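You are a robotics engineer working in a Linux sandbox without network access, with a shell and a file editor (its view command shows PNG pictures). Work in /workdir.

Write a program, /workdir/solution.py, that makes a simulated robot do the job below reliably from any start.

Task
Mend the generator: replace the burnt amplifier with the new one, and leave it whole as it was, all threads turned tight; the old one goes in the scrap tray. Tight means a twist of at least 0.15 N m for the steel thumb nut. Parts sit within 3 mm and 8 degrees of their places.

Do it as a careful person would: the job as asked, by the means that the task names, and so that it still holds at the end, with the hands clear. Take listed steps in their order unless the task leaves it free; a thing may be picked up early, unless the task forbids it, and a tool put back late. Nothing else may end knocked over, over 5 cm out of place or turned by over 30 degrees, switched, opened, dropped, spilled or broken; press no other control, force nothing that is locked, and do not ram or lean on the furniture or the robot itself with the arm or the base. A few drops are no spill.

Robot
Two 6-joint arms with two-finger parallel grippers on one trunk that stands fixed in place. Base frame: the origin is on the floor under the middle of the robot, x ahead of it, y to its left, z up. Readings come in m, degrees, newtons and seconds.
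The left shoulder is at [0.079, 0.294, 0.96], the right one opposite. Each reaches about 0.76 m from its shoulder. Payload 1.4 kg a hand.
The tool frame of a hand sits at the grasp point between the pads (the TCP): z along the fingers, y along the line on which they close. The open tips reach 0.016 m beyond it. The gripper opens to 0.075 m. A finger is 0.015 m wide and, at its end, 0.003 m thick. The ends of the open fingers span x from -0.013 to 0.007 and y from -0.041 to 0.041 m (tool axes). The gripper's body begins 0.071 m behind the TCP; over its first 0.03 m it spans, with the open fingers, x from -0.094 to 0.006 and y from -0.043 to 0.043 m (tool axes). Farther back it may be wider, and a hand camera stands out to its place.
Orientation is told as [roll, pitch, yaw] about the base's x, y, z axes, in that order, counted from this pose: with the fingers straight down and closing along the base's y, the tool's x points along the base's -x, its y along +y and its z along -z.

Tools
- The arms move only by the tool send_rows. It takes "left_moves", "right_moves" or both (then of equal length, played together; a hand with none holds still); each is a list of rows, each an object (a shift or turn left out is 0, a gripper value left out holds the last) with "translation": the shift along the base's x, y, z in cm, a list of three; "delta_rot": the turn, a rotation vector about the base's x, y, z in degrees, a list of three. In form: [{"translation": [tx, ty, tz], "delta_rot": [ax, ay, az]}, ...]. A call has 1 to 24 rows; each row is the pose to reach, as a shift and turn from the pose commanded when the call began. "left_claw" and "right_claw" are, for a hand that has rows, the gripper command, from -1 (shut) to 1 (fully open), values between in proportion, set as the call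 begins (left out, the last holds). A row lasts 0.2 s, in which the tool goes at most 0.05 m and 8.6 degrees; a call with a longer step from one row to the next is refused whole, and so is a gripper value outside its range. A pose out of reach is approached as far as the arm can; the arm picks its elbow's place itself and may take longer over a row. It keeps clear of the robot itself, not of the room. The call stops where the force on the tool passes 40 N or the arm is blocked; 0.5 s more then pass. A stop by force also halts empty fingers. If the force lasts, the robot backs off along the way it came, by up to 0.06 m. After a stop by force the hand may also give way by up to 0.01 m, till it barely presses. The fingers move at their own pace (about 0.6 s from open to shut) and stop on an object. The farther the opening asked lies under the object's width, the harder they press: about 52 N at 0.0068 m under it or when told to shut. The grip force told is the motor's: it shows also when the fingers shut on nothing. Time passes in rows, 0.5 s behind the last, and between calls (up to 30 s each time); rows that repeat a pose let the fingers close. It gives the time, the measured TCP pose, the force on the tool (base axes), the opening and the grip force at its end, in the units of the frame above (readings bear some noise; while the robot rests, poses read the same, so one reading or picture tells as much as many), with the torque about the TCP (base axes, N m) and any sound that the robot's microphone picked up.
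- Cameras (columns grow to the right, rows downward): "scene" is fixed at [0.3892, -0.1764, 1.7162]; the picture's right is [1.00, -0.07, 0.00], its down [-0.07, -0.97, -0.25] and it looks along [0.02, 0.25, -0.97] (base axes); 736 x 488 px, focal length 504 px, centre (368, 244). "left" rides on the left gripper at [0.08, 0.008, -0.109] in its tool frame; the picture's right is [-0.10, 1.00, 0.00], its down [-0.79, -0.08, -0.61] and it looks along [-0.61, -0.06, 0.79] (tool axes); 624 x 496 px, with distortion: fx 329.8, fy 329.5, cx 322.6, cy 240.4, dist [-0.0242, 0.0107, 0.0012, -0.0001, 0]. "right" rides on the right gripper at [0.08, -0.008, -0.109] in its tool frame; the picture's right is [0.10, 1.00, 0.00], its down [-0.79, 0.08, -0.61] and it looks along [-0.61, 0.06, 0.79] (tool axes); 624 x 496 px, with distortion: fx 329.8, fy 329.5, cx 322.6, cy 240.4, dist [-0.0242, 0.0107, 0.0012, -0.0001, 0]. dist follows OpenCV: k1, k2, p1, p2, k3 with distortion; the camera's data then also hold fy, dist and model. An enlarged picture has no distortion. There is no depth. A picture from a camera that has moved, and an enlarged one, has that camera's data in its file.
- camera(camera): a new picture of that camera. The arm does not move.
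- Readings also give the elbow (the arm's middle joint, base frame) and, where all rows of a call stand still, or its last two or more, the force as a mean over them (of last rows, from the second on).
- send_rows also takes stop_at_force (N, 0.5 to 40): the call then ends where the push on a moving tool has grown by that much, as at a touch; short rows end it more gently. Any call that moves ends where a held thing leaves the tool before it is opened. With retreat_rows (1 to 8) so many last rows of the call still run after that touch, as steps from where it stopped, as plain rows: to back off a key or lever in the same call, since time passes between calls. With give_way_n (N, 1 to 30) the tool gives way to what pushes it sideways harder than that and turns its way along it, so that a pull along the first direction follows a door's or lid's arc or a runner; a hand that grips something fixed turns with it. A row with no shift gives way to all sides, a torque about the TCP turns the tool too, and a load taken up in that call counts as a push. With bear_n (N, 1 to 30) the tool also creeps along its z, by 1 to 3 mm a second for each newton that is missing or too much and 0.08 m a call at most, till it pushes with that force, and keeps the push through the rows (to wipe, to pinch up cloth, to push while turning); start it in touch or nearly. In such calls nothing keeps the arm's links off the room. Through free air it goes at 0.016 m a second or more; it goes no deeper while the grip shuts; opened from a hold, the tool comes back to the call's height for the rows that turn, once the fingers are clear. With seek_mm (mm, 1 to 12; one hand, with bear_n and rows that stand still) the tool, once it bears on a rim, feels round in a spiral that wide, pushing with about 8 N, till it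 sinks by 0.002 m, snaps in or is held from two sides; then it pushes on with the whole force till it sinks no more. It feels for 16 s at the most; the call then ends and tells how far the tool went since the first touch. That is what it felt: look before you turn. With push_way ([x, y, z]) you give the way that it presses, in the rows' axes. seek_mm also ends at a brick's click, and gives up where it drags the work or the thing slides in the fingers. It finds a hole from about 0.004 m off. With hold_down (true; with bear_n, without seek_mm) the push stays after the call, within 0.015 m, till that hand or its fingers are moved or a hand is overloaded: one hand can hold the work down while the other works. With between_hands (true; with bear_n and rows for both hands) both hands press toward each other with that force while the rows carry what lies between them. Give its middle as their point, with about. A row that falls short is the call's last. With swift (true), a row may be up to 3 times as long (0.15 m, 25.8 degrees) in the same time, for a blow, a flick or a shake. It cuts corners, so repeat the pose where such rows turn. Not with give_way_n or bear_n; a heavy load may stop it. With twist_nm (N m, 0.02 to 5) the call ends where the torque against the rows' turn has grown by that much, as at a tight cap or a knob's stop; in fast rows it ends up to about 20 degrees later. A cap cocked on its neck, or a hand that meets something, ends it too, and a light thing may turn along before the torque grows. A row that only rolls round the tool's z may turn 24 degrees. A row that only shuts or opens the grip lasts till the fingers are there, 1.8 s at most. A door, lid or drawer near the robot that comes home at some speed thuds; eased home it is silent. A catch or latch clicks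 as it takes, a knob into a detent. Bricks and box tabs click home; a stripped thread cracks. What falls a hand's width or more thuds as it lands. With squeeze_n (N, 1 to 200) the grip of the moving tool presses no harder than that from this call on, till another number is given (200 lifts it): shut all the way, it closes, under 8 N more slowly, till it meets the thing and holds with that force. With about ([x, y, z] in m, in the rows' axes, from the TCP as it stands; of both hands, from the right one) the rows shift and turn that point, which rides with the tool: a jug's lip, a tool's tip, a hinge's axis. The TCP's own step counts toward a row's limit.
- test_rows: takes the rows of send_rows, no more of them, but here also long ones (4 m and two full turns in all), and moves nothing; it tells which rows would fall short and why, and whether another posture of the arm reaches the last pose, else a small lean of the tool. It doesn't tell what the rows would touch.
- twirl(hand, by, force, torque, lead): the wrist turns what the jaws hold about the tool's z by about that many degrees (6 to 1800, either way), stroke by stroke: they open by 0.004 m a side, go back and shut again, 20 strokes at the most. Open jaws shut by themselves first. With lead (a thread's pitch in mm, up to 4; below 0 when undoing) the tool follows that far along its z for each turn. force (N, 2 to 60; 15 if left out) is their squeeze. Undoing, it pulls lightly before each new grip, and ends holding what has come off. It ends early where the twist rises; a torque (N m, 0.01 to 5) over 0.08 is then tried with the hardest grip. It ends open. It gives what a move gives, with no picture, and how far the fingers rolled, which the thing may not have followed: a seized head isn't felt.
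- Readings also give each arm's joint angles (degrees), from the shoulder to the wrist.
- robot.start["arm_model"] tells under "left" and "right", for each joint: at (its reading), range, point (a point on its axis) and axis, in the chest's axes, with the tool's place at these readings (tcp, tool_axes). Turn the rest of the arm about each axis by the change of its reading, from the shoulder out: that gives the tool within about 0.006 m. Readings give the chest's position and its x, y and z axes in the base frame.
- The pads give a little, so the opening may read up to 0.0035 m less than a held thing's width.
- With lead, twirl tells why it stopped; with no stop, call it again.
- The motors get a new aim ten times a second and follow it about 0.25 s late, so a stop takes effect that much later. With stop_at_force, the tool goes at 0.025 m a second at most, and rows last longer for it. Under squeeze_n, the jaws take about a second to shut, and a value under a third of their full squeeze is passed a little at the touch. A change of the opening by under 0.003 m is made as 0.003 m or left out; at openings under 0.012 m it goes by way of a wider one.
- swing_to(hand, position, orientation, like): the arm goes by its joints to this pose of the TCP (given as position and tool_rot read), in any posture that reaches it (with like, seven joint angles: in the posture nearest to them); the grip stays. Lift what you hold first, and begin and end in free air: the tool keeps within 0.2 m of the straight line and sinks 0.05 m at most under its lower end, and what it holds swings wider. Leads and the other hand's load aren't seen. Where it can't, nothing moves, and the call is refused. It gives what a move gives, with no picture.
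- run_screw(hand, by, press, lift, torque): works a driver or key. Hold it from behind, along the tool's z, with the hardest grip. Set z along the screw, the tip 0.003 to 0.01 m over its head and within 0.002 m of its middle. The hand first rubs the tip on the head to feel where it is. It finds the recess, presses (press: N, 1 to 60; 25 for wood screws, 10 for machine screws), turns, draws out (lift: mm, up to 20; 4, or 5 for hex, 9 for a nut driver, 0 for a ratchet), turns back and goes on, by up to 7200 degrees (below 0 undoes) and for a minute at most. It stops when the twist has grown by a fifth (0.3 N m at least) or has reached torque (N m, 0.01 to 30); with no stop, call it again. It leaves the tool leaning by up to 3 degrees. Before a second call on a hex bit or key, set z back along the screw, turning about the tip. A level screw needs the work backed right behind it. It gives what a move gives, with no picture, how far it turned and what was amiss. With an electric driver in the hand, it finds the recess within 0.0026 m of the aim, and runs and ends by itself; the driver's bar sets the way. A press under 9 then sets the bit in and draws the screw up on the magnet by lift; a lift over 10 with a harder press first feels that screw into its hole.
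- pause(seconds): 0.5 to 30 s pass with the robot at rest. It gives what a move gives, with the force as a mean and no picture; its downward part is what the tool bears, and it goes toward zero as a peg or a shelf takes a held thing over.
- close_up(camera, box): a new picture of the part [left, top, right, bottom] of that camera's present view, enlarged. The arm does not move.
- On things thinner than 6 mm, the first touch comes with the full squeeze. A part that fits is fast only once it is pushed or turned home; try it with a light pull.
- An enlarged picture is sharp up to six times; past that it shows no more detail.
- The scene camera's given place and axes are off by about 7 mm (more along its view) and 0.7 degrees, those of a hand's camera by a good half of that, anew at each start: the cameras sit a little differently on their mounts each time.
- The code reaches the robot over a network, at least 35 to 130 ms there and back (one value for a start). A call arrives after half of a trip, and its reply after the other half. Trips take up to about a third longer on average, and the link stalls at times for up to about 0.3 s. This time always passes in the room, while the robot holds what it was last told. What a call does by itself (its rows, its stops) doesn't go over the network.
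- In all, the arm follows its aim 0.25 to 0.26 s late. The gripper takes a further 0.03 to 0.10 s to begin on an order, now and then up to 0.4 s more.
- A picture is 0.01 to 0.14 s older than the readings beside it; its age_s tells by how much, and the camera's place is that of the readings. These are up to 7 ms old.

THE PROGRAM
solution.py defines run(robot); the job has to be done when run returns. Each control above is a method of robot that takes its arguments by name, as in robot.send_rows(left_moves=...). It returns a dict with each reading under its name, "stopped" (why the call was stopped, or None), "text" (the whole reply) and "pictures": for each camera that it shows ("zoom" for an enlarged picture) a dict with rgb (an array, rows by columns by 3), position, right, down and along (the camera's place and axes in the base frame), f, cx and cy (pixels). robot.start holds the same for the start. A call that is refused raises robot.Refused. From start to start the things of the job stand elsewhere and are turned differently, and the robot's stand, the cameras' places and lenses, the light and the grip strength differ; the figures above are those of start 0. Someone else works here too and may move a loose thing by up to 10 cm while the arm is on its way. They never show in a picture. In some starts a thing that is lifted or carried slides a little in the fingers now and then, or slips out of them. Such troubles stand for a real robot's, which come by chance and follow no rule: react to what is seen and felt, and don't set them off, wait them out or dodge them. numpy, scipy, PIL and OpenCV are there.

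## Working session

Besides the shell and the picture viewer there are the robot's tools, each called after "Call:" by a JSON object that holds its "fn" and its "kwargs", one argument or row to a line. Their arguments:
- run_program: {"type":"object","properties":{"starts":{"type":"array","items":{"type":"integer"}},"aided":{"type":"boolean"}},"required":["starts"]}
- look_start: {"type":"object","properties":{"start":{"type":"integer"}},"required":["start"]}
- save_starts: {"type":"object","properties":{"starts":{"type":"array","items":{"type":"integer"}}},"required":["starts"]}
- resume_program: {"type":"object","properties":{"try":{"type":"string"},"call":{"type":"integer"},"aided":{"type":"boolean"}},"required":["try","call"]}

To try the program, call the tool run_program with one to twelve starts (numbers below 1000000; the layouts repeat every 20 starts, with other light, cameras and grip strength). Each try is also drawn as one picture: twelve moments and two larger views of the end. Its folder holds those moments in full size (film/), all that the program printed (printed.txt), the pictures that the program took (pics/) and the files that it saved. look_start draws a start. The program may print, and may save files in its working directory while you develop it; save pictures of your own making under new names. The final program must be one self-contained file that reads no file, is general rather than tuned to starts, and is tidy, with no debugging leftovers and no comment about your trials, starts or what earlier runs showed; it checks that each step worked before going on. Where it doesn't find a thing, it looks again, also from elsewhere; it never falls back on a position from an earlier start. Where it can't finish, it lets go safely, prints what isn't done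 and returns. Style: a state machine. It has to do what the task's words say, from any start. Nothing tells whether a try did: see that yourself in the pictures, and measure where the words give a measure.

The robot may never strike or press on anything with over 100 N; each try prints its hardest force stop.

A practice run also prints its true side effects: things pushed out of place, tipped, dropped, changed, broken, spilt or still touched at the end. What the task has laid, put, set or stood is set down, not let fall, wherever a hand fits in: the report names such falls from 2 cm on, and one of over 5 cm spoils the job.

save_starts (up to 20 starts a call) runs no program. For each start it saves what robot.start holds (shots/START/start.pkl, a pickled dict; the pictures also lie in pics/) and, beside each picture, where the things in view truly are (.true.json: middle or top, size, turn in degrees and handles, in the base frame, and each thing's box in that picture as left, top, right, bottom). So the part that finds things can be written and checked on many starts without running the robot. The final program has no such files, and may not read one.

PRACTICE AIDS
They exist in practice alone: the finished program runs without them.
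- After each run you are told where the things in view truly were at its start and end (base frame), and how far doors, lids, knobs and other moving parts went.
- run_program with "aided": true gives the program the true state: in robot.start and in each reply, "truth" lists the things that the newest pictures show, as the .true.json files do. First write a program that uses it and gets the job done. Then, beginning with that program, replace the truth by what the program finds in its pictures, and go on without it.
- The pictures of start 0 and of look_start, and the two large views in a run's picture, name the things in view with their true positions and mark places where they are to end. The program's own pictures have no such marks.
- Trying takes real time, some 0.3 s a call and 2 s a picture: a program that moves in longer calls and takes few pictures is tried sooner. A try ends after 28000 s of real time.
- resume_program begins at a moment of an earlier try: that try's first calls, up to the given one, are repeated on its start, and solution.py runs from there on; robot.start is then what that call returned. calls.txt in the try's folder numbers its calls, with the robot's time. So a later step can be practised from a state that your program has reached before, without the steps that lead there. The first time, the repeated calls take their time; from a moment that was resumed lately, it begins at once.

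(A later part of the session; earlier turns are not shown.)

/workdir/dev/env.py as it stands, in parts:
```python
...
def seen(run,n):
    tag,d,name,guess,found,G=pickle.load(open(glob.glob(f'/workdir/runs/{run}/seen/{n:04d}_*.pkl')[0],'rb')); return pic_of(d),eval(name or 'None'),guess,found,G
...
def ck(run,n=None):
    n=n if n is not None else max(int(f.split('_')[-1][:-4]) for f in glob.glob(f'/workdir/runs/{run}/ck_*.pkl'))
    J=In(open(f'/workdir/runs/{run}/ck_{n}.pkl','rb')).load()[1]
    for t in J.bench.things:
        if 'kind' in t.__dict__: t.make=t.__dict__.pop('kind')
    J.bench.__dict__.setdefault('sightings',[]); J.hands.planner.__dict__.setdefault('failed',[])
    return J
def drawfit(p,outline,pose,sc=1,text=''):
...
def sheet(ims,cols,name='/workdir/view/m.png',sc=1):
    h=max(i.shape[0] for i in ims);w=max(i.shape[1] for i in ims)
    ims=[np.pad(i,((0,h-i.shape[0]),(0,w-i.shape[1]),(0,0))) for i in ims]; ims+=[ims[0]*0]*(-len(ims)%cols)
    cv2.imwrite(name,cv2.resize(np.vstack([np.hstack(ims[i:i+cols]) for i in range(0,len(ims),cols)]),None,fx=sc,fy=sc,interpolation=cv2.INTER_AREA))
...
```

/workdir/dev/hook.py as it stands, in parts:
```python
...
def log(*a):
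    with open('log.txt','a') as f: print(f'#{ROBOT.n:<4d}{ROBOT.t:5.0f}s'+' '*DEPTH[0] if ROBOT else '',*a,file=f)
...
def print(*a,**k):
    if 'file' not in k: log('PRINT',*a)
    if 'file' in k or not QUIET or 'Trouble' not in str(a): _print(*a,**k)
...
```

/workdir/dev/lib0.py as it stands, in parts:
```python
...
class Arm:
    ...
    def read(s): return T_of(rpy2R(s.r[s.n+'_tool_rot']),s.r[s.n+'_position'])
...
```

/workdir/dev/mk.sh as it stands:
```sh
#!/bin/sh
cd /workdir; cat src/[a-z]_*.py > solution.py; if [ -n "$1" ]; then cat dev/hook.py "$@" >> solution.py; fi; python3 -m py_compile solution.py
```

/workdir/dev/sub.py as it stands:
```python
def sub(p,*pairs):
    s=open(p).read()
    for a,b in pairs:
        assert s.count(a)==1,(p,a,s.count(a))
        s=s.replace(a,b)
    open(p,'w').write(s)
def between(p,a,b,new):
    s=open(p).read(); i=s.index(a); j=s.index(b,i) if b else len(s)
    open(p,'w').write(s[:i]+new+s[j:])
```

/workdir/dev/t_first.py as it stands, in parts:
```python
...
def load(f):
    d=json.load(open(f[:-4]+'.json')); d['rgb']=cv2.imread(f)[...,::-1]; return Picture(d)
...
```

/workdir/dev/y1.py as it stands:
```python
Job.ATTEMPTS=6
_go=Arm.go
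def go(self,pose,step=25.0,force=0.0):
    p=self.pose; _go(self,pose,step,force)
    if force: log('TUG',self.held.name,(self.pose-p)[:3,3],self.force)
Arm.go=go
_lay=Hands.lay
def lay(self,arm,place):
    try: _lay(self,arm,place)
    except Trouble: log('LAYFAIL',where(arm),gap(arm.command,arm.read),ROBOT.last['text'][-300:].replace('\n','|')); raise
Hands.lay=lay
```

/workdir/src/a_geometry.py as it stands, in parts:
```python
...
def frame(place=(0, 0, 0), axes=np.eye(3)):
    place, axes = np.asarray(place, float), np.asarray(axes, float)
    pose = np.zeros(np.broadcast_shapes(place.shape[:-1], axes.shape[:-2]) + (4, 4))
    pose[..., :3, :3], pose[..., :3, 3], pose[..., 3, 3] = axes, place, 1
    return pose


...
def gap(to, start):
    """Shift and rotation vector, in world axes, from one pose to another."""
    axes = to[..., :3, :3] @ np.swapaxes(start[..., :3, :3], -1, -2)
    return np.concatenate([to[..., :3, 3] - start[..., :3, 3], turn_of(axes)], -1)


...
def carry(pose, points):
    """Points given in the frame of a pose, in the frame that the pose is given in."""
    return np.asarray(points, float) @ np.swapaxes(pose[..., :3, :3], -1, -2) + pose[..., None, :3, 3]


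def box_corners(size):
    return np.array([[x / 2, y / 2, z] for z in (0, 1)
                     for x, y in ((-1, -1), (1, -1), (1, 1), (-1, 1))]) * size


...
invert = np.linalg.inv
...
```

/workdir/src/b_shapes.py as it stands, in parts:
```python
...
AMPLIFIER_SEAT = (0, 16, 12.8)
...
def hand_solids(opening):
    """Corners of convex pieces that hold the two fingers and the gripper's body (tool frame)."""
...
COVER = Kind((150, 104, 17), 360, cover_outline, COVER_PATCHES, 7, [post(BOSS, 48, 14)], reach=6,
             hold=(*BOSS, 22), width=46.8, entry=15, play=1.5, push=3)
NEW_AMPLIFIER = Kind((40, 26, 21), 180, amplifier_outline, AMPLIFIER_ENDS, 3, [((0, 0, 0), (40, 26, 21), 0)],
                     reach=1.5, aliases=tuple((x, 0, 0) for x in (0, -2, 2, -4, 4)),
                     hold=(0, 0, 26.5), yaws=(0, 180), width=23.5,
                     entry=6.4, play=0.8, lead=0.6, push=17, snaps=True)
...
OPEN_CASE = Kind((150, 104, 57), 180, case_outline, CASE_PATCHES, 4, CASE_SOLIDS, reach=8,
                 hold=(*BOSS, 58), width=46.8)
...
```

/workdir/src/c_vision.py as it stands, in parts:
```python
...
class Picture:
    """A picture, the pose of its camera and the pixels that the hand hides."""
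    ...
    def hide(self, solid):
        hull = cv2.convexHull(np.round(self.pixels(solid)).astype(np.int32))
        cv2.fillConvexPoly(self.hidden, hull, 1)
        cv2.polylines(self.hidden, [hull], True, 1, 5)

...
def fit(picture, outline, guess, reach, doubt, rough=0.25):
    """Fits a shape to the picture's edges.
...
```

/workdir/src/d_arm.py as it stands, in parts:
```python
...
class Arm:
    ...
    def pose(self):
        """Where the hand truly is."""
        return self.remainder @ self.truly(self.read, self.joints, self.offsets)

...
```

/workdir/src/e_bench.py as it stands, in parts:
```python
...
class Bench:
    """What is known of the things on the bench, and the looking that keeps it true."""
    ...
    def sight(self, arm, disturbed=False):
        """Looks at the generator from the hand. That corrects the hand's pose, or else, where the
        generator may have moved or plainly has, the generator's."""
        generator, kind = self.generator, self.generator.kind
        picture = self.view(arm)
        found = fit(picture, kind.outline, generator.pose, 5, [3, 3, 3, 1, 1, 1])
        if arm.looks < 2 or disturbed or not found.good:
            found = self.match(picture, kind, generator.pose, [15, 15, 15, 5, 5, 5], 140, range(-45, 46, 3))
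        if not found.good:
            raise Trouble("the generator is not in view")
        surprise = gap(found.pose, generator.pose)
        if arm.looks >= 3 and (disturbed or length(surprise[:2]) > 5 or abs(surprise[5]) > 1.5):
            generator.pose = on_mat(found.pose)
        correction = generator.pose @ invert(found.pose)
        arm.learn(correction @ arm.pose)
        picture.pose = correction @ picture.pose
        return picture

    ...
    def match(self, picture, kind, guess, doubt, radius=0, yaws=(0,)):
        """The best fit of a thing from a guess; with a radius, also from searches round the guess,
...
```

```bash
cd /workdir; for s in 1000 1001 1005 1009; do echo "== $s"; grep -n "PRINT Trouble" runs/060_start$s/log.txt; done; grep -B14 -A12 "PRINT Trouble" runs/060_start1000/log.txt | cut -c1-170;  grep -B40 -A30 "PRINT Trouble" runs/060_start1005/log.txt | cut -c1-190; grep "!!" runs/060_*/log.txt | grep -v "heard\|twist\|torque" | cut -c1-200
```

```text
== 1000
163:#411   869s PRINT Trouble in 'turn the nuts on tight': the right nut has been moved.
== 1001
145:#364   744s PRINT Trouble in 'turn the nuts on tight': the right nut has been moved.
== 1005
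109:#341   691s PRINT Trouble in 'plug in the new amplifier': the new amplifier does not go in.
== 1009
102:#278   578s PRINT Trouble in 'put the cover on': the cover has been moved.
#400   854s  !! stopped in row 8 (left hand): the torque grew by the amount asked; the commanded pose is now the measured one
#400   854s  stroke: -90 True rise0.0 hand[-58.   27.7  57.9] y52 l0 F[ 0.7 -0.1  3.4] Mz-0.05 op23.5
#401   856s  !! stopped in row 3 (left hand): the torque grew by the amount asked; the commanded pose is now the measured one
#401   856s  stroke: -12 True rise0.0 hand[-58.1  28.   58.2] y52 l0 F[ 0.3 -0.2  1.8] Mz-0.02 op23.5
#405   858s  offset_of: left nut [ 0.  -0.1  0.1 -0.1 -0.1  0. ] m=0.94 s=1.00 true 
#405   858s ===== fit_part right nut
#405   858s fit_part right nut
#405   858s  insert right nut
#405   858s   take right nut .
#405   858s    taking: left yaw15 lean0
#405   858s    inspect L right nut
#408   861s     measure: right nut True m=1.00 s=1.00 G[129.7  39.4   0.6   0.2  -0.  -90.1] d[0.2 0.9 0.6]
#408   861s    taking: left yaw-150 lean0
#411   869s    measure: right nut False m=0.00 s=1.00 G[129.7  39.4   0.6  -0.   -0.  -90.1] d[0. 0. 0.]
#411   869s PRINT Trouble in 'turn the nuts on tight': the right nut has been moved.
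#411   869s ===== TIGHTEN_NUTS
#411   869s fit_part right nut
#411   869s  insert right nut
#411   869s   take right nut .
#411   869s    taking: left yaw-0 lean0
#411   869s    inspect L right nut
#414   874s     measure: right nut True m=1.00 s=1.00 G[164.7 -43.9   1.2  -0.1  -0.1 -90.1] d[-0.8  0.5  1.2]
#414   874s    taking: left yaw-15 lean0
#417   882s    measure: right nut True m=1.00 s=1.00 G[164.1 -41.7   1.5  -0.1  -0.1 -90.1] d[1.1 2.  0.3]
#420   888s    measure: right nut True m=0.89 s=1.00 G[163.5 -41.8   1.1  -0.   -0.  -90.1] d[-0.5  0.3 -0.4]
#421   890s    shut_on: hand[163.6 -42.1  19.6] y-105 l0 F[-1.3  0.6 -0.3] Mz-0.02 op23.6
#425   898s   regard: True m=0.73 s=0.71 grip[-0.2 -0.1 17.6] tilt[0.1 0.7] moved[ 0.1 -0.2  0.4 -0.7  0.3  0. ]
#213   483s take burnt amplifier .
#213   483s  taking: right yaw180 lean0
#213   483s  taking: right yaw180 lean0
#216   492s  sight r surprise [-2.8  0.1  1.4 -2.7 -1.   0.8] 
#219   498s  shut_on: hand[ 0.7 18.6 40.7] y-179 l1 F[1.4 1.1 0.4] Mz0.04 op24.8 part[-0.7  2.6  0.7] tilt[-0.6 -0.1] y0.7
#219   498s  pull_out R
#220   499s   !! heard: pop
#220   499s   TUG burnt amplifier [ 8.5  7.8 15.7] [ 1.3  1.  -2.7]
#222   503s lay R G[322  52   8]y-0l11
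#224   509s  regard: True m=0.94 s=1.00 grip[-1.6  0.1 24.5] tilt[-2.4 -0.9] moved[-0.2  0.2  2.6 -2.4 -1.   0.4]
#227   516s inspect R scrap tray
#230   521s  measure: scrap tray True m=1.00 s=1.00 G[320.   59.7   3.4  -0.6  -0.4   0.5] d[ 4.4 -1.6  3.4]
#232   521s measure: burnt amplifier True m=0.85 s=1.00 G[317.9  45.1   7.3  -0.2  -0.2  -0.7] d[-3.1  0.   3.3]
#232   521s ===== FIT_AMPLIFIER
#232   521s fit_part new amplifier
#232   521s  insert new amplifier
#232   521s   take new amplifier .
#232   521s    taking: right yaw-0 lean0
#232   521s    inspect R new amplifier
#235   524s     measure: new amplifier True m=0.90 s=1.00 G[222.7 -59.6   2.6  -0.6  -0.6  10.7] d[-1.5  0.6  2.6]
#235   524s    taking: right yaw-0 lean0
#237   529s    measure: new amplifier True m=0.97 s=1.00 G[223.1 -58.6   1.9  -0.5  -1.1  10.6] d[ 1.   0.4 -0.7]
#239   534s    measure: new amplifier True m=0.98 s=1.00 G[221.9 -58.2   1.3  -0.5  -0.8  10.6] d[-0.6  1.2 -0.6]
#241   537s    shut_on: hand[221.4 -58.5  25.9] y11 l0 F[ 0.  -0.4  0.4] Mz-0.05 op24.8
#245   546s   regard: True m=0.97 s=0.89 grip[-0.3 -0.1 24. ] tilt[1.3 0.8] moved[-0.   0.2  0.3  1.5  0.4  0.1]
#253   559s   regard: True m=0.98 s=0.89 grip[-0.3 -0.1 24. ] tilt[1.3 0.8] moved[ 0. -0.  0. -0. -0.  0.]
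#265   577s   regard: True m=0.97 s=0.89 grip[-0.3 -0.1 24. ] tilt[1.2 0.8] moved[-0.  0. -0. -0. -0.  0.]
#279   598s   regard: True m=0.96 s=0.89 grip[-0.3 -0.1 24. ] tilt[1.1 0.8] moved[ 0.  -0.   0.  -0.1 -0.1  0. ]
#293   618s   regard: True m=0.98 s=0.89 grip[-0.2 -0.1 23.9] tilt[0.9 0.8] moved[ 0.  -0.   0.  -0.1 -0.1  0. ]
#301   630s   regard: True m=0.97 s=1.00 grip[-0.2 -0.1 23.9] tilt[0.8 0.8] moved[ 0.  -0.   0.  -0.1 -0.1  0. ]
#315   651s   regard: True m=0.98 s=1.00 grip[-0.2 -0.1 23.9] tilt[0.6 0.7] moved[ 0.  -0.   0.  -0.2 -0.1  0. ]
#323   662s   sight r surprise [ 3.1 -1.7 -4.8  2.2  4.   0. ] hand[ 2.3 14.3 44.4] y177 l4 F[-0.8  0.1  6.1] Mz-0.02 op24.8 part[ 0.6 -2.   7.8] tilt[4.3 0.3] y177.2
#323   662s   generator moved [2.  2.6 2.9]
#326   667s   trial 6 land [ 0.6 -2.5] rest [ 0.  -2.3  6.7]
#328   671s   trial 7 land [ 0.6 -2.5] rest [-0.1 -2.5  6.7]
#329   671s   regard: True m=0.96 s=1.00 grip[-0.2 -0.1 23.9] tilt[0.5 0.7] moved[ 0.   0.  -0.  -0.1 -0.1 -0. ]
#330   674s   ease: miss[2.  1.6 3.4] sag[ -6.6  -4.8 -17.8  -1.    2.1  -0.1] F[-0.6  0.4  4.5]
#332   677s   ease: miss[2.1 1.7 3.1] sag[ -5.5  -3.9 -16.6  -0.8   1.9  -0.1] F[0.  0.2 5.1]
#334   680s   ease: miss[1.9 1.9 3.1] sag[ -4.5  -3.  -15.3  -0.6   1.7  -0.1] F[-1.7  0.2  3.9]
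#340   687s   trial 7 land [-0.1 -2.8] rest [-0.1 -2.8  6.6]
#341   691s PRINT Trouble in 'plug in the new amplifier': the new amplifier does not go in.
#341   691s ===== FIT_AMPLIFIER
#343   696s lay R G[-123  -28    0]y90l0
#345   699s  regard: True m=0.92 s=1.00 grip[-0.2 -0.1 23.9] tilt[0.6 0.6] moved[ 0.   0.1 -0.   0.1  0.   0. ]
#348   705s free new amplifier fallen False fitted False G[-125  -29    0]y90l0
#348   705s ===== fit_part new amplifier
#348   705s fit_part new amplifier
#348   705s  insert new amplifier
#348   705s   take new amplifier .
#348   705s    taking: right yaw-0 lean7
#348   705s    inspect R new amplifier
#351   708s     measure: new amplifier True m=0.88 s=1.00 G[-122.3  -29.4    5.5    0.9    0.3   89.7] d[-2.3 -1.8  5.5]
#351   708s    taking: right yaw-0 lean0
#353   712s    measure: new amplifier True m=0.85 s=1.00 G[-123.8  -30.     4.7    1.    -0.1   89.2] d[-1.5  0.5 -0.9]
#354   715s    ease: miss[ 3.9  4.3 17.1] sag[ -1.5  -0.2 -10.9  -0.2   0.8  -0.1] F[0.  0.2 0.2]
#355   717s    ease: miss[ 1.3  1.5 12.9] sag[-0.9  0.6 -7.7 -0.   0.5 -0.1] F[-1.1 -3.8 -0.7]
#356   720s    ease: miss[ 1.4 -0.1 10.1] sag[-0.2  0.6 -4.5  0.   0.3 -0.1] F[ 1.7  4.4 -0.3]
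#357   724s    ease: miss[-0.3 -1.4  4.3] sag[-0.5 -0.  -2.8 -0.1  0.2 -0.1] F[1.  2.6 0.1]
#358   726s    ease: miss[1.2 0.1 6.7] sag[ 0.1  0.  -0.1  0.1  0.  -0.1] F[ 2.   3.4 -1.3]
#360   729s    measure: new amplifier True m=0.86 s=1.00 G[-124.1  -30.9    4.5    0.9   -0.    89. ] d[-0.8 -0.4 -0.2]
#361   730s    shut_on: hand[-123.6  -30.5   30.4] y89 l0 F[0.2 0.6 1.9] Mz0.01 op24.4
#364   737s   sight r surprise [ 0.3  0.2 -3.2  0.2  0.2 -0. ] hand[ 1.6 15.5 47. ] y-180 l0 F[ 0.2 -1.2  0. ] Mz0.03 op24.1 part[ 0.5 -0.6  8.9] tilt[0.1 0.3] y-179.9
#365   737s   regard: True m=0.96 s=1.00 grip[-1.1  0.  25.9] tilt[ 0.9 -2.4] moved[-0.  -0.  -0.5 -1.2  2.2  0.3]
#372   748s   trial 0 land [ 0.2 -0.7] rest [ 0.2 -0.1  5.3]
#373   753s   !! heard: snap
#374   757s   push_home: True [0.2 0.6 1.1]
#377   760s  sight r surprise [-0.9  0.2 -2.4  0.   0.2 -0. ] 
#378   760s  offset_of: new amplifier [ 0.4 -0.4  0.5  0.1 -0.5  0.4] m=0.94 s=1.00 true 
#378   760s ===== FIT_COVER
#378   760s fit_part cover
#378   760s  insert cover
```

```bash
cd /workdir && cat dev/pics.py; sed -n 244,262p runs/060_start1005/calls.txt | cut -c1-100; python3 dev/pics.py 060_start1005 244 252 264 323 364 372
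```

```text
import sys,glob,cv2,numpy as np
run=sys.argv[1]; want=list(map(int,sys.argv[2:]))
calls=[int(l.split()[0]) for l in open(f'/workdir/runs/{run}/calls.txt') if l.split()[-1] in('camera','close_up')]
files=[f for f in sorted(glob.glob(f'/workdir/runs/{run}/pics/*.png'),key=lambda f:int(f.split('/')[-1].split('_')[0])) if not f.split('/')[-1].startswith('000')]
print(len(calls),len(files)); m=dict(zip(calls,files)); ims=[]
for w in want:
    c=min(calls,key=lambda c:abs(c-w)); im=cv2.resize(cv2.imread(m[c]),(520,413)); cv2.putText(im,str(c),(4,22),0,.8,(0,255,255),2); ims.append(im)
ims+=[ims[0]*0]*(-len(ims)%3)
cv2.imwrite('/workdir/view/m.png',np.vstack([np.hstack(ims[i:i+3]) for i in range(0,len(ims),3)]))
244 546.7 s camera
245 546.8 s close_up
246 549.7 s send_rows
247 549.9 s camera
248 551.9 s send_rows
249 555.0 s send_rows
250 555.1 s camera
251 559.2 s send_rows
252 559.4 s camera
253 559.5 s close_up
254 562.4 s send_rows
255 562.6 s camera
256 565.0 s send_rows
257 565.1 s camera
258 567.6 s send_rows
259 567.7 s camera
260 569.8 s send_rows
261 572.8 s send_rows
262 573.0 s camera
221 221
```

View /workdir/view/m.png

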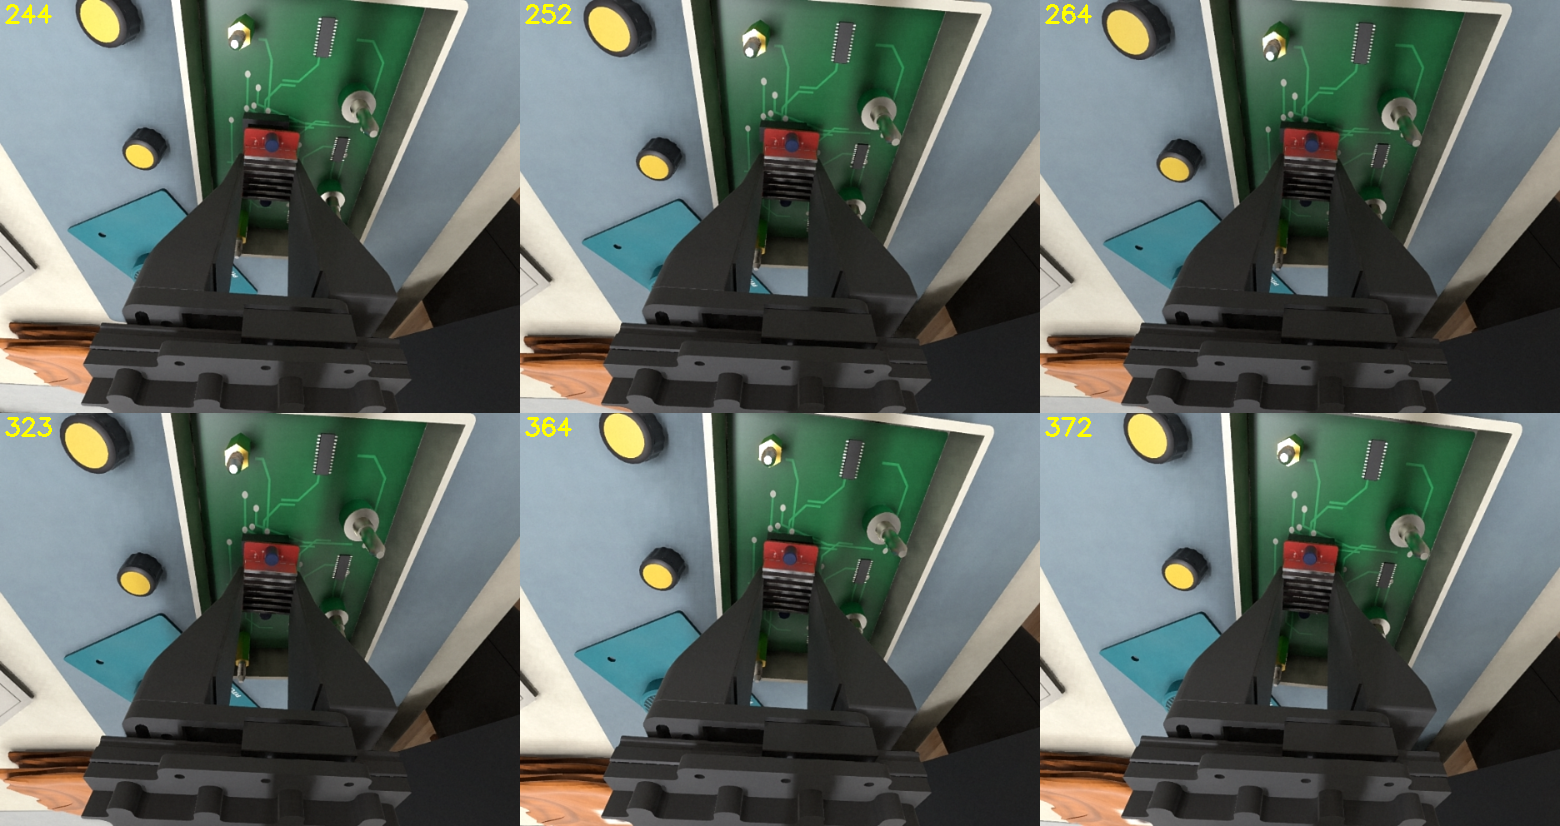

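```bash
cd /workdir && ls runs/060_start1005/seen | sed -n '/^02[4-9]\|^03[0-7]/p' | tr '\n' ' '; cat > dev/t3.py <<'EOF'
exec(open('/workdir/dev/env.py').read())
import json
run='060_start1005'
calls=[int(l.split()[0]) for l in open(f'/workdir/runs/{run}/calls.txt') if l.split()[-1] in('camera','close_up')]
files=[f for f in sorted(glob.glob(f'/workdir/runs/{run}/pics/*.png'),key=lambda f:int(f.split('/')[-1].split('_')[0])) if not f.split('/')[-1].startswith('000')]
m=dict(zip(calls,files)); J=ck(run,341); arm=J.bench.arms[1]; ims=[]
for n in (245,253,265,315,329,365):
    z,kind,guess,found,G=seen(run,n)
    d=json.load(open(m[n-1][:-4]+'.json')); d['rgb']=cv2.imread(m[n-1])[...,::-1]
    p=Picture(d); p.pose=z.pose.copy()
    hand=z.pose@invert(arm.mount)
    # the zoom looks another way: take only its place
    dz=json.load(open(m[n][:-4]+'.json')); dz['rgb']=d['rgb']; p.pose=z.pose@invert(Picture(dz).pose)@Picture(d).pose
    hand=p.pose@invert(arm.mount)
    for s in hand_solids(24.8): p.hide(carry(hand,s))
    p.hide(carry(found,box_corners(kind.size)))
    f0=fit(p,case_outline,G,5,[3,3,3,1,1,1]); f1=fit(p,case_outline,G,8,[15,15,15,5,5,5])
    print(n,'part',(invert(G)@found)[:3,3]-AMPLIFIER_SEAT,[ (gap(invert(G)@f.pose,np.eye(4)),round(f.matched,2),round(f.seen,2),round(f.pinned,2)) for f in (f0,f1)], 'part by wide',(invert(f1.pose)@found)[:3,3]-AMPLIFIER_SEAT)
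    ims.append(drawfit(p,case_outline,G,1,str(n)))
sheet(ims,3,sc=.85)
EOF
python3 dev/t3.py
```

```text
0245_match.pkl 0253_match.pkl 0265_match.pkl 0279_match.pkl 0293_match.pkl 0301_match.pkl 0315_match.pkl 0323_match.pkl 0329_match.pkl 0345_match.pkl 0351_match.pkl 0353_match.pkl 0360_match.pkl 0365_match.pkl 0378_match.pkl 245 part [-1.5  0.2 18.2] [(array([ 0. , -0. ,  0. , -0.2,  0.2, -0.1]), np.float64(0.67), np.float64(0.54), np.float64(0.59)), (array([-0.3, -0.5,  0.5, -4.9,  2.1, -1.1]), np.float64(0.59), np.float64(0.54), np.float64(0.33))] part by wide [-2.7 -2.1 18.9]
253 part [ 0.8  0.1 12.7] [(array([-0.1,  0. ,  0. , -0.1,  0.1, -0.1]), np.float64(0.62), np.float64(0.57), np.float64(0.44)), (array([ 0.5,  0.6,  0.9,  0.2, -0.5,  0.4]), np.float64(0.6), np.float64(0.56), np.float64(0.39))] part by wide [ 0.6 -0.4 11.8]
265 part [ 1.   0.2 12.8] [(array([-0.1, -0.2, -0.1, -0.1, -0.3,  0.1]), np.float64(0.57), np.float64(0.59), np.float64(0.37)), (array([ 1.3,  0.5,  0.9,  5.5, -3.1,  2.4]), np.float64(0.61), np.float64(0.59), np.float64(0.57))] part by wide [ 1.7  2.  10.2]
315 part [ 0.3  0.7 12.8] [(array([-0. , -0.1, -0.2, -0.1,  0.1, -0.1]), np.float64(0.55), np.float64(0.56), np.float64(0.25)), (array([ 0.2,  0.7,  1.5, -3. ,  1.3, -0.8]), np.float64(0.54), np.float64(0.54), np.float64(0.21))] part by wide [-0.7 -1.3 12. ]
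329 part [-0.1 -2.5  6.7] [(array([ 0.,  0.,  0.,  0., -0.,  0.]), np.float64(0.98), np.float64(0.54), np.float64(0.92)), (array([ 0. ,  0. ,  0. ,  0.1, -0. ,  0. ]), np.float64(0.98), np.float64(0.54), np.float64(0.92))] part by wide [-0.1 -2.5  6.7]
365 part [ 0.5 -0.7  8.3] [(array([ 0. ,  0. ,  0. ,  0.1, -0. ,  0. ]), np.float64(0.98), np.float64(0.59), np.float64(0.94)), (array([ 0. ,  0. ,  0. ,  0.1, -0. ,  0. ]), np.float64(0.98), np.float64(0.59), np.float64(0.94))] part by wide [ 0.5 -0.7  8.3]
```

View /workdir/view/m.png

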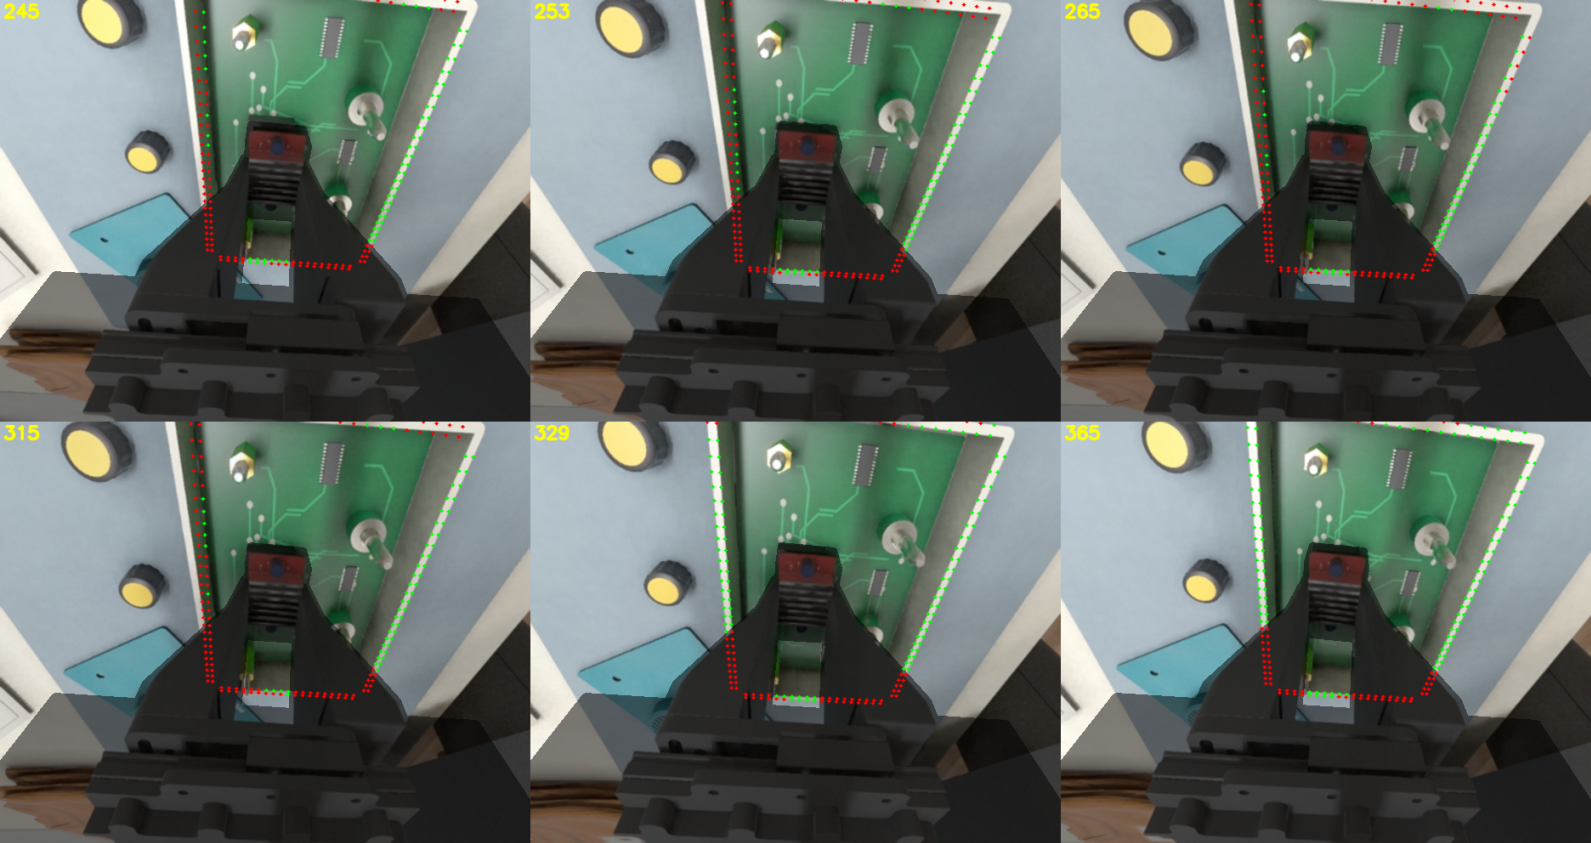

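```bash
cd /workdir && cat > dev/t3.py <<'EOF'
exec(open('/workdir/dev/env.py').read())
import json,re
def sights(run):
    calls=[int(l.split()[0]) for l in open(f'/workdir/runs/{run}/calls.txt') if l.split()[-1] in('camera','close_up')]
    kinds={int(l.split()[0]):l.split()[-1] for l in open(f'/workdir/runs/{run}/calls.txt') if l[0].isdigit()}
    files=[f for f in sorted(glob.glob(f'/workdir/runs/{run}/pics/*.png'),key=lambda f:int(f.split('/')[-1].split('_')[0])) if not f.split('/')[-1].startswith('000')]
    m=dict(zip(calls,files)); J=ck(run)
    for l in open(f'/workdir/runs/{run}/log.txt'):
        if 'regard:' not in l and 'offset_of:' not in l: continue
        n=int(l[1:5])
        if kinds.get(n-1)!='camera': continue
        z,kind,guess,found,G=seen(run,n)
        if kind is COVER and 'regard' in l: continue
        side='left' if 'left' in m[n-1] else 'right'; arm=J.bench.arms[side=='right']
        d=json.load(open(m[n-1][:-4]+'.json')); d['rgb']=cv2.imread(m[n-1])[...,::-1]
        p=Picture(d); dz=json.load(open(m[n][:-4]+'.json')); dz['rgb']=d['rgb']; p.pose=z.pose@invert(Picture(dz).pose)@Picture(d).pose
        hand=p.pose@invert(arm.mount)
        for s in hand_solids(kind.width+1 if 'regard' in l else kind.opening): p.hide(carry(hand,s))
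        if 'regard' in l: p.hide(carry(found,box_corners(kind.size)))
        yield n,p,G,kind,J
if __name__=='__main__':
  for n,p,G,kind,J in sights('060_start1005'):
    if kind is not NEW_AMPLIFIER or n>370: continue
    f0=fit(p,case_outline,G,5,[3,3,3,1,1,1]); t0=time.process_time()
    f1=J.bench.match(p,OPEN_CASE,G,[15,15,15,5,5,5],140,range(-45,46,3)); t1=time.process_time()
    fs=[fit(p,case_outline,G@frame(s*6*np.eye(3)[k]),5,[5,5,5,3,3,3]) for k in range(3) for s in (-1,1)]; t2=time.process_time()
    print(n,[(gap(invert(G)@f.pose,np.eye(4)),float(round(f.matched,2))) for f in (f0,f1)],round(t1-t0,1),[float(round(f.matched,2)) for f in fs],round(t2-t1,1))
EOF
python3 dev/t3.py
```

```text
245 [(array([ 0. , -0. , -0. , -0.2,  0.2, -0.1]), 0.67), (array([ 1.3,  2.1,  3.9, -1.3, -3.7,  2.1]), 0.97)] 0.2 [0.49, 0.66, 0.29, 0.48, 0.63, 0.65] 0.1
253 [(array([-0.1,  0. ,  0. , -0.1,  0.1, -0.1]), 0.62), (array([ 2.1,  3.1,  5.2, -0.9, -4.3,  2.6]), 0.97)] 0.7 [0.48, 0.53, 0.31, 0.5, 0.58, 0.59] 0.1
265 [(array([-0.2, -0.2, -0.1, -0.1, -0.2,  0.1]), 0.58), (array([ 2.1,  2.7,  4.8, -0.5, -4.4,  2.6]), 0.96)] 0.2 [0.5, 0.52, 0.35, 0.51, 0.61, 0.61] 0.1
279 [(array([ 0.2,  0.2,  0.3, -0.1, -0.1,  0. ]), 0.62), (array([ 1.8,  2.7,  4.4, -0. , -3.9,  2.3]), 0.98)] 0.2 [0.51, 0.57, 0.31, 0.98, 0.61, 0.57] 0.1
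293 [(array([-0. , -0.1, -0.2, -0.2,  0.1, -0.1]), 0.59), (array([ 2. ,  3.1,  4.9,  0.2, -4.2,  2.6]), 0.95)] 0.2 [0.49, 0.55, 0.31, 0.5, 0.67, 0.54] 0.1
301 [(array([ 0.1, -0.1,  0. ,  0. ,  0. , -0. ]), 0.6), (array([ 1.9,  2.9,  4.8,  0.1, -4.4,  2.7]), 0.95)] 0.2 [0.47, 0.63, 0.3, 0.48, 0.7, 0.58] 0.1
315 [(array([-0. , -0.1, -0.2, -0.1,  0.1, -0.1]), 0.55), (array([ 2. ,  3.1,  4.8,  0.8, -4.2,  2.6]), 0.93)] 0.2 [0.53, 0.48, 0.29, 0.46, 0.68, 0.56] 0.1
329 [(array([ 0.,  0.,  0.,  0., -0.,  0.]), 0.98), (array([ 0. ,  0. ,  0. ,  0.1, -0. ,  0. ]), 0.98)] 0.0 [0.98, 0.98, 0.33, 0.22, 0.98, 0.98] 0.1
365 [(array([ 0. ,  0. ,  0. ,  0.1, -0. ,  0. ]), 0.98), (array([ 0. ,  0. ,  0. ,  0.1, -0. ,  0. ]), 0.98)] 0.0 [0.63, 0.98, 0.39, 0.25, 0.98, 0.98] 0.1
```

```bash
cd /workdir && python3 - <<'EOF'
exec(open('dev/sub.py').read())
sub('src/e_bench.py',
('''        if arm.looks < 2 or disturbed or not found.good:
            found = self.match(picture, kind, generator.pose, [15, 15, 15, 5, 5, 5], 140, range(-45, 46, 3))
''','''        lost = arm.looks < 2 or disturbed or not found.good
        if lost or found.matched < 0.8:
            wider = self.match(picture, kind, generator.pose, [15, 15, 15, 5, 5, 5], 140, range(-45, 46, 3))
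            if lost or wider.merit > found.merit + 0.1:
                found = wider
'''))
EOF
cat >> dev/hook.py <<'EOF'
_match2=Bench.match
def match2(self,picture,kind,guess,doubt,*a):
    f=_match2(self,picture,kind,guess,doubt,*a); fr=sys._getframe(1)
    if fr.f_code.co_name=='sight' and fr.f_locals['arm'].looks>=2 and not fr.f_locals['disturbed']:
        o=fr.f_locals['found']; log(f'WEAK first m={o.matched:.2f} s={o.seen:.2f} wider m={f.matched:.2f} s={f.seen:.2f}',gap(f.pose,o.pose))
    return f
Bench.match=match2
EOF
rm -rf old/src_061 && cp -r src old/src_061 && dev/mk.sh dev/y1.py
```

```text
(no output)
```

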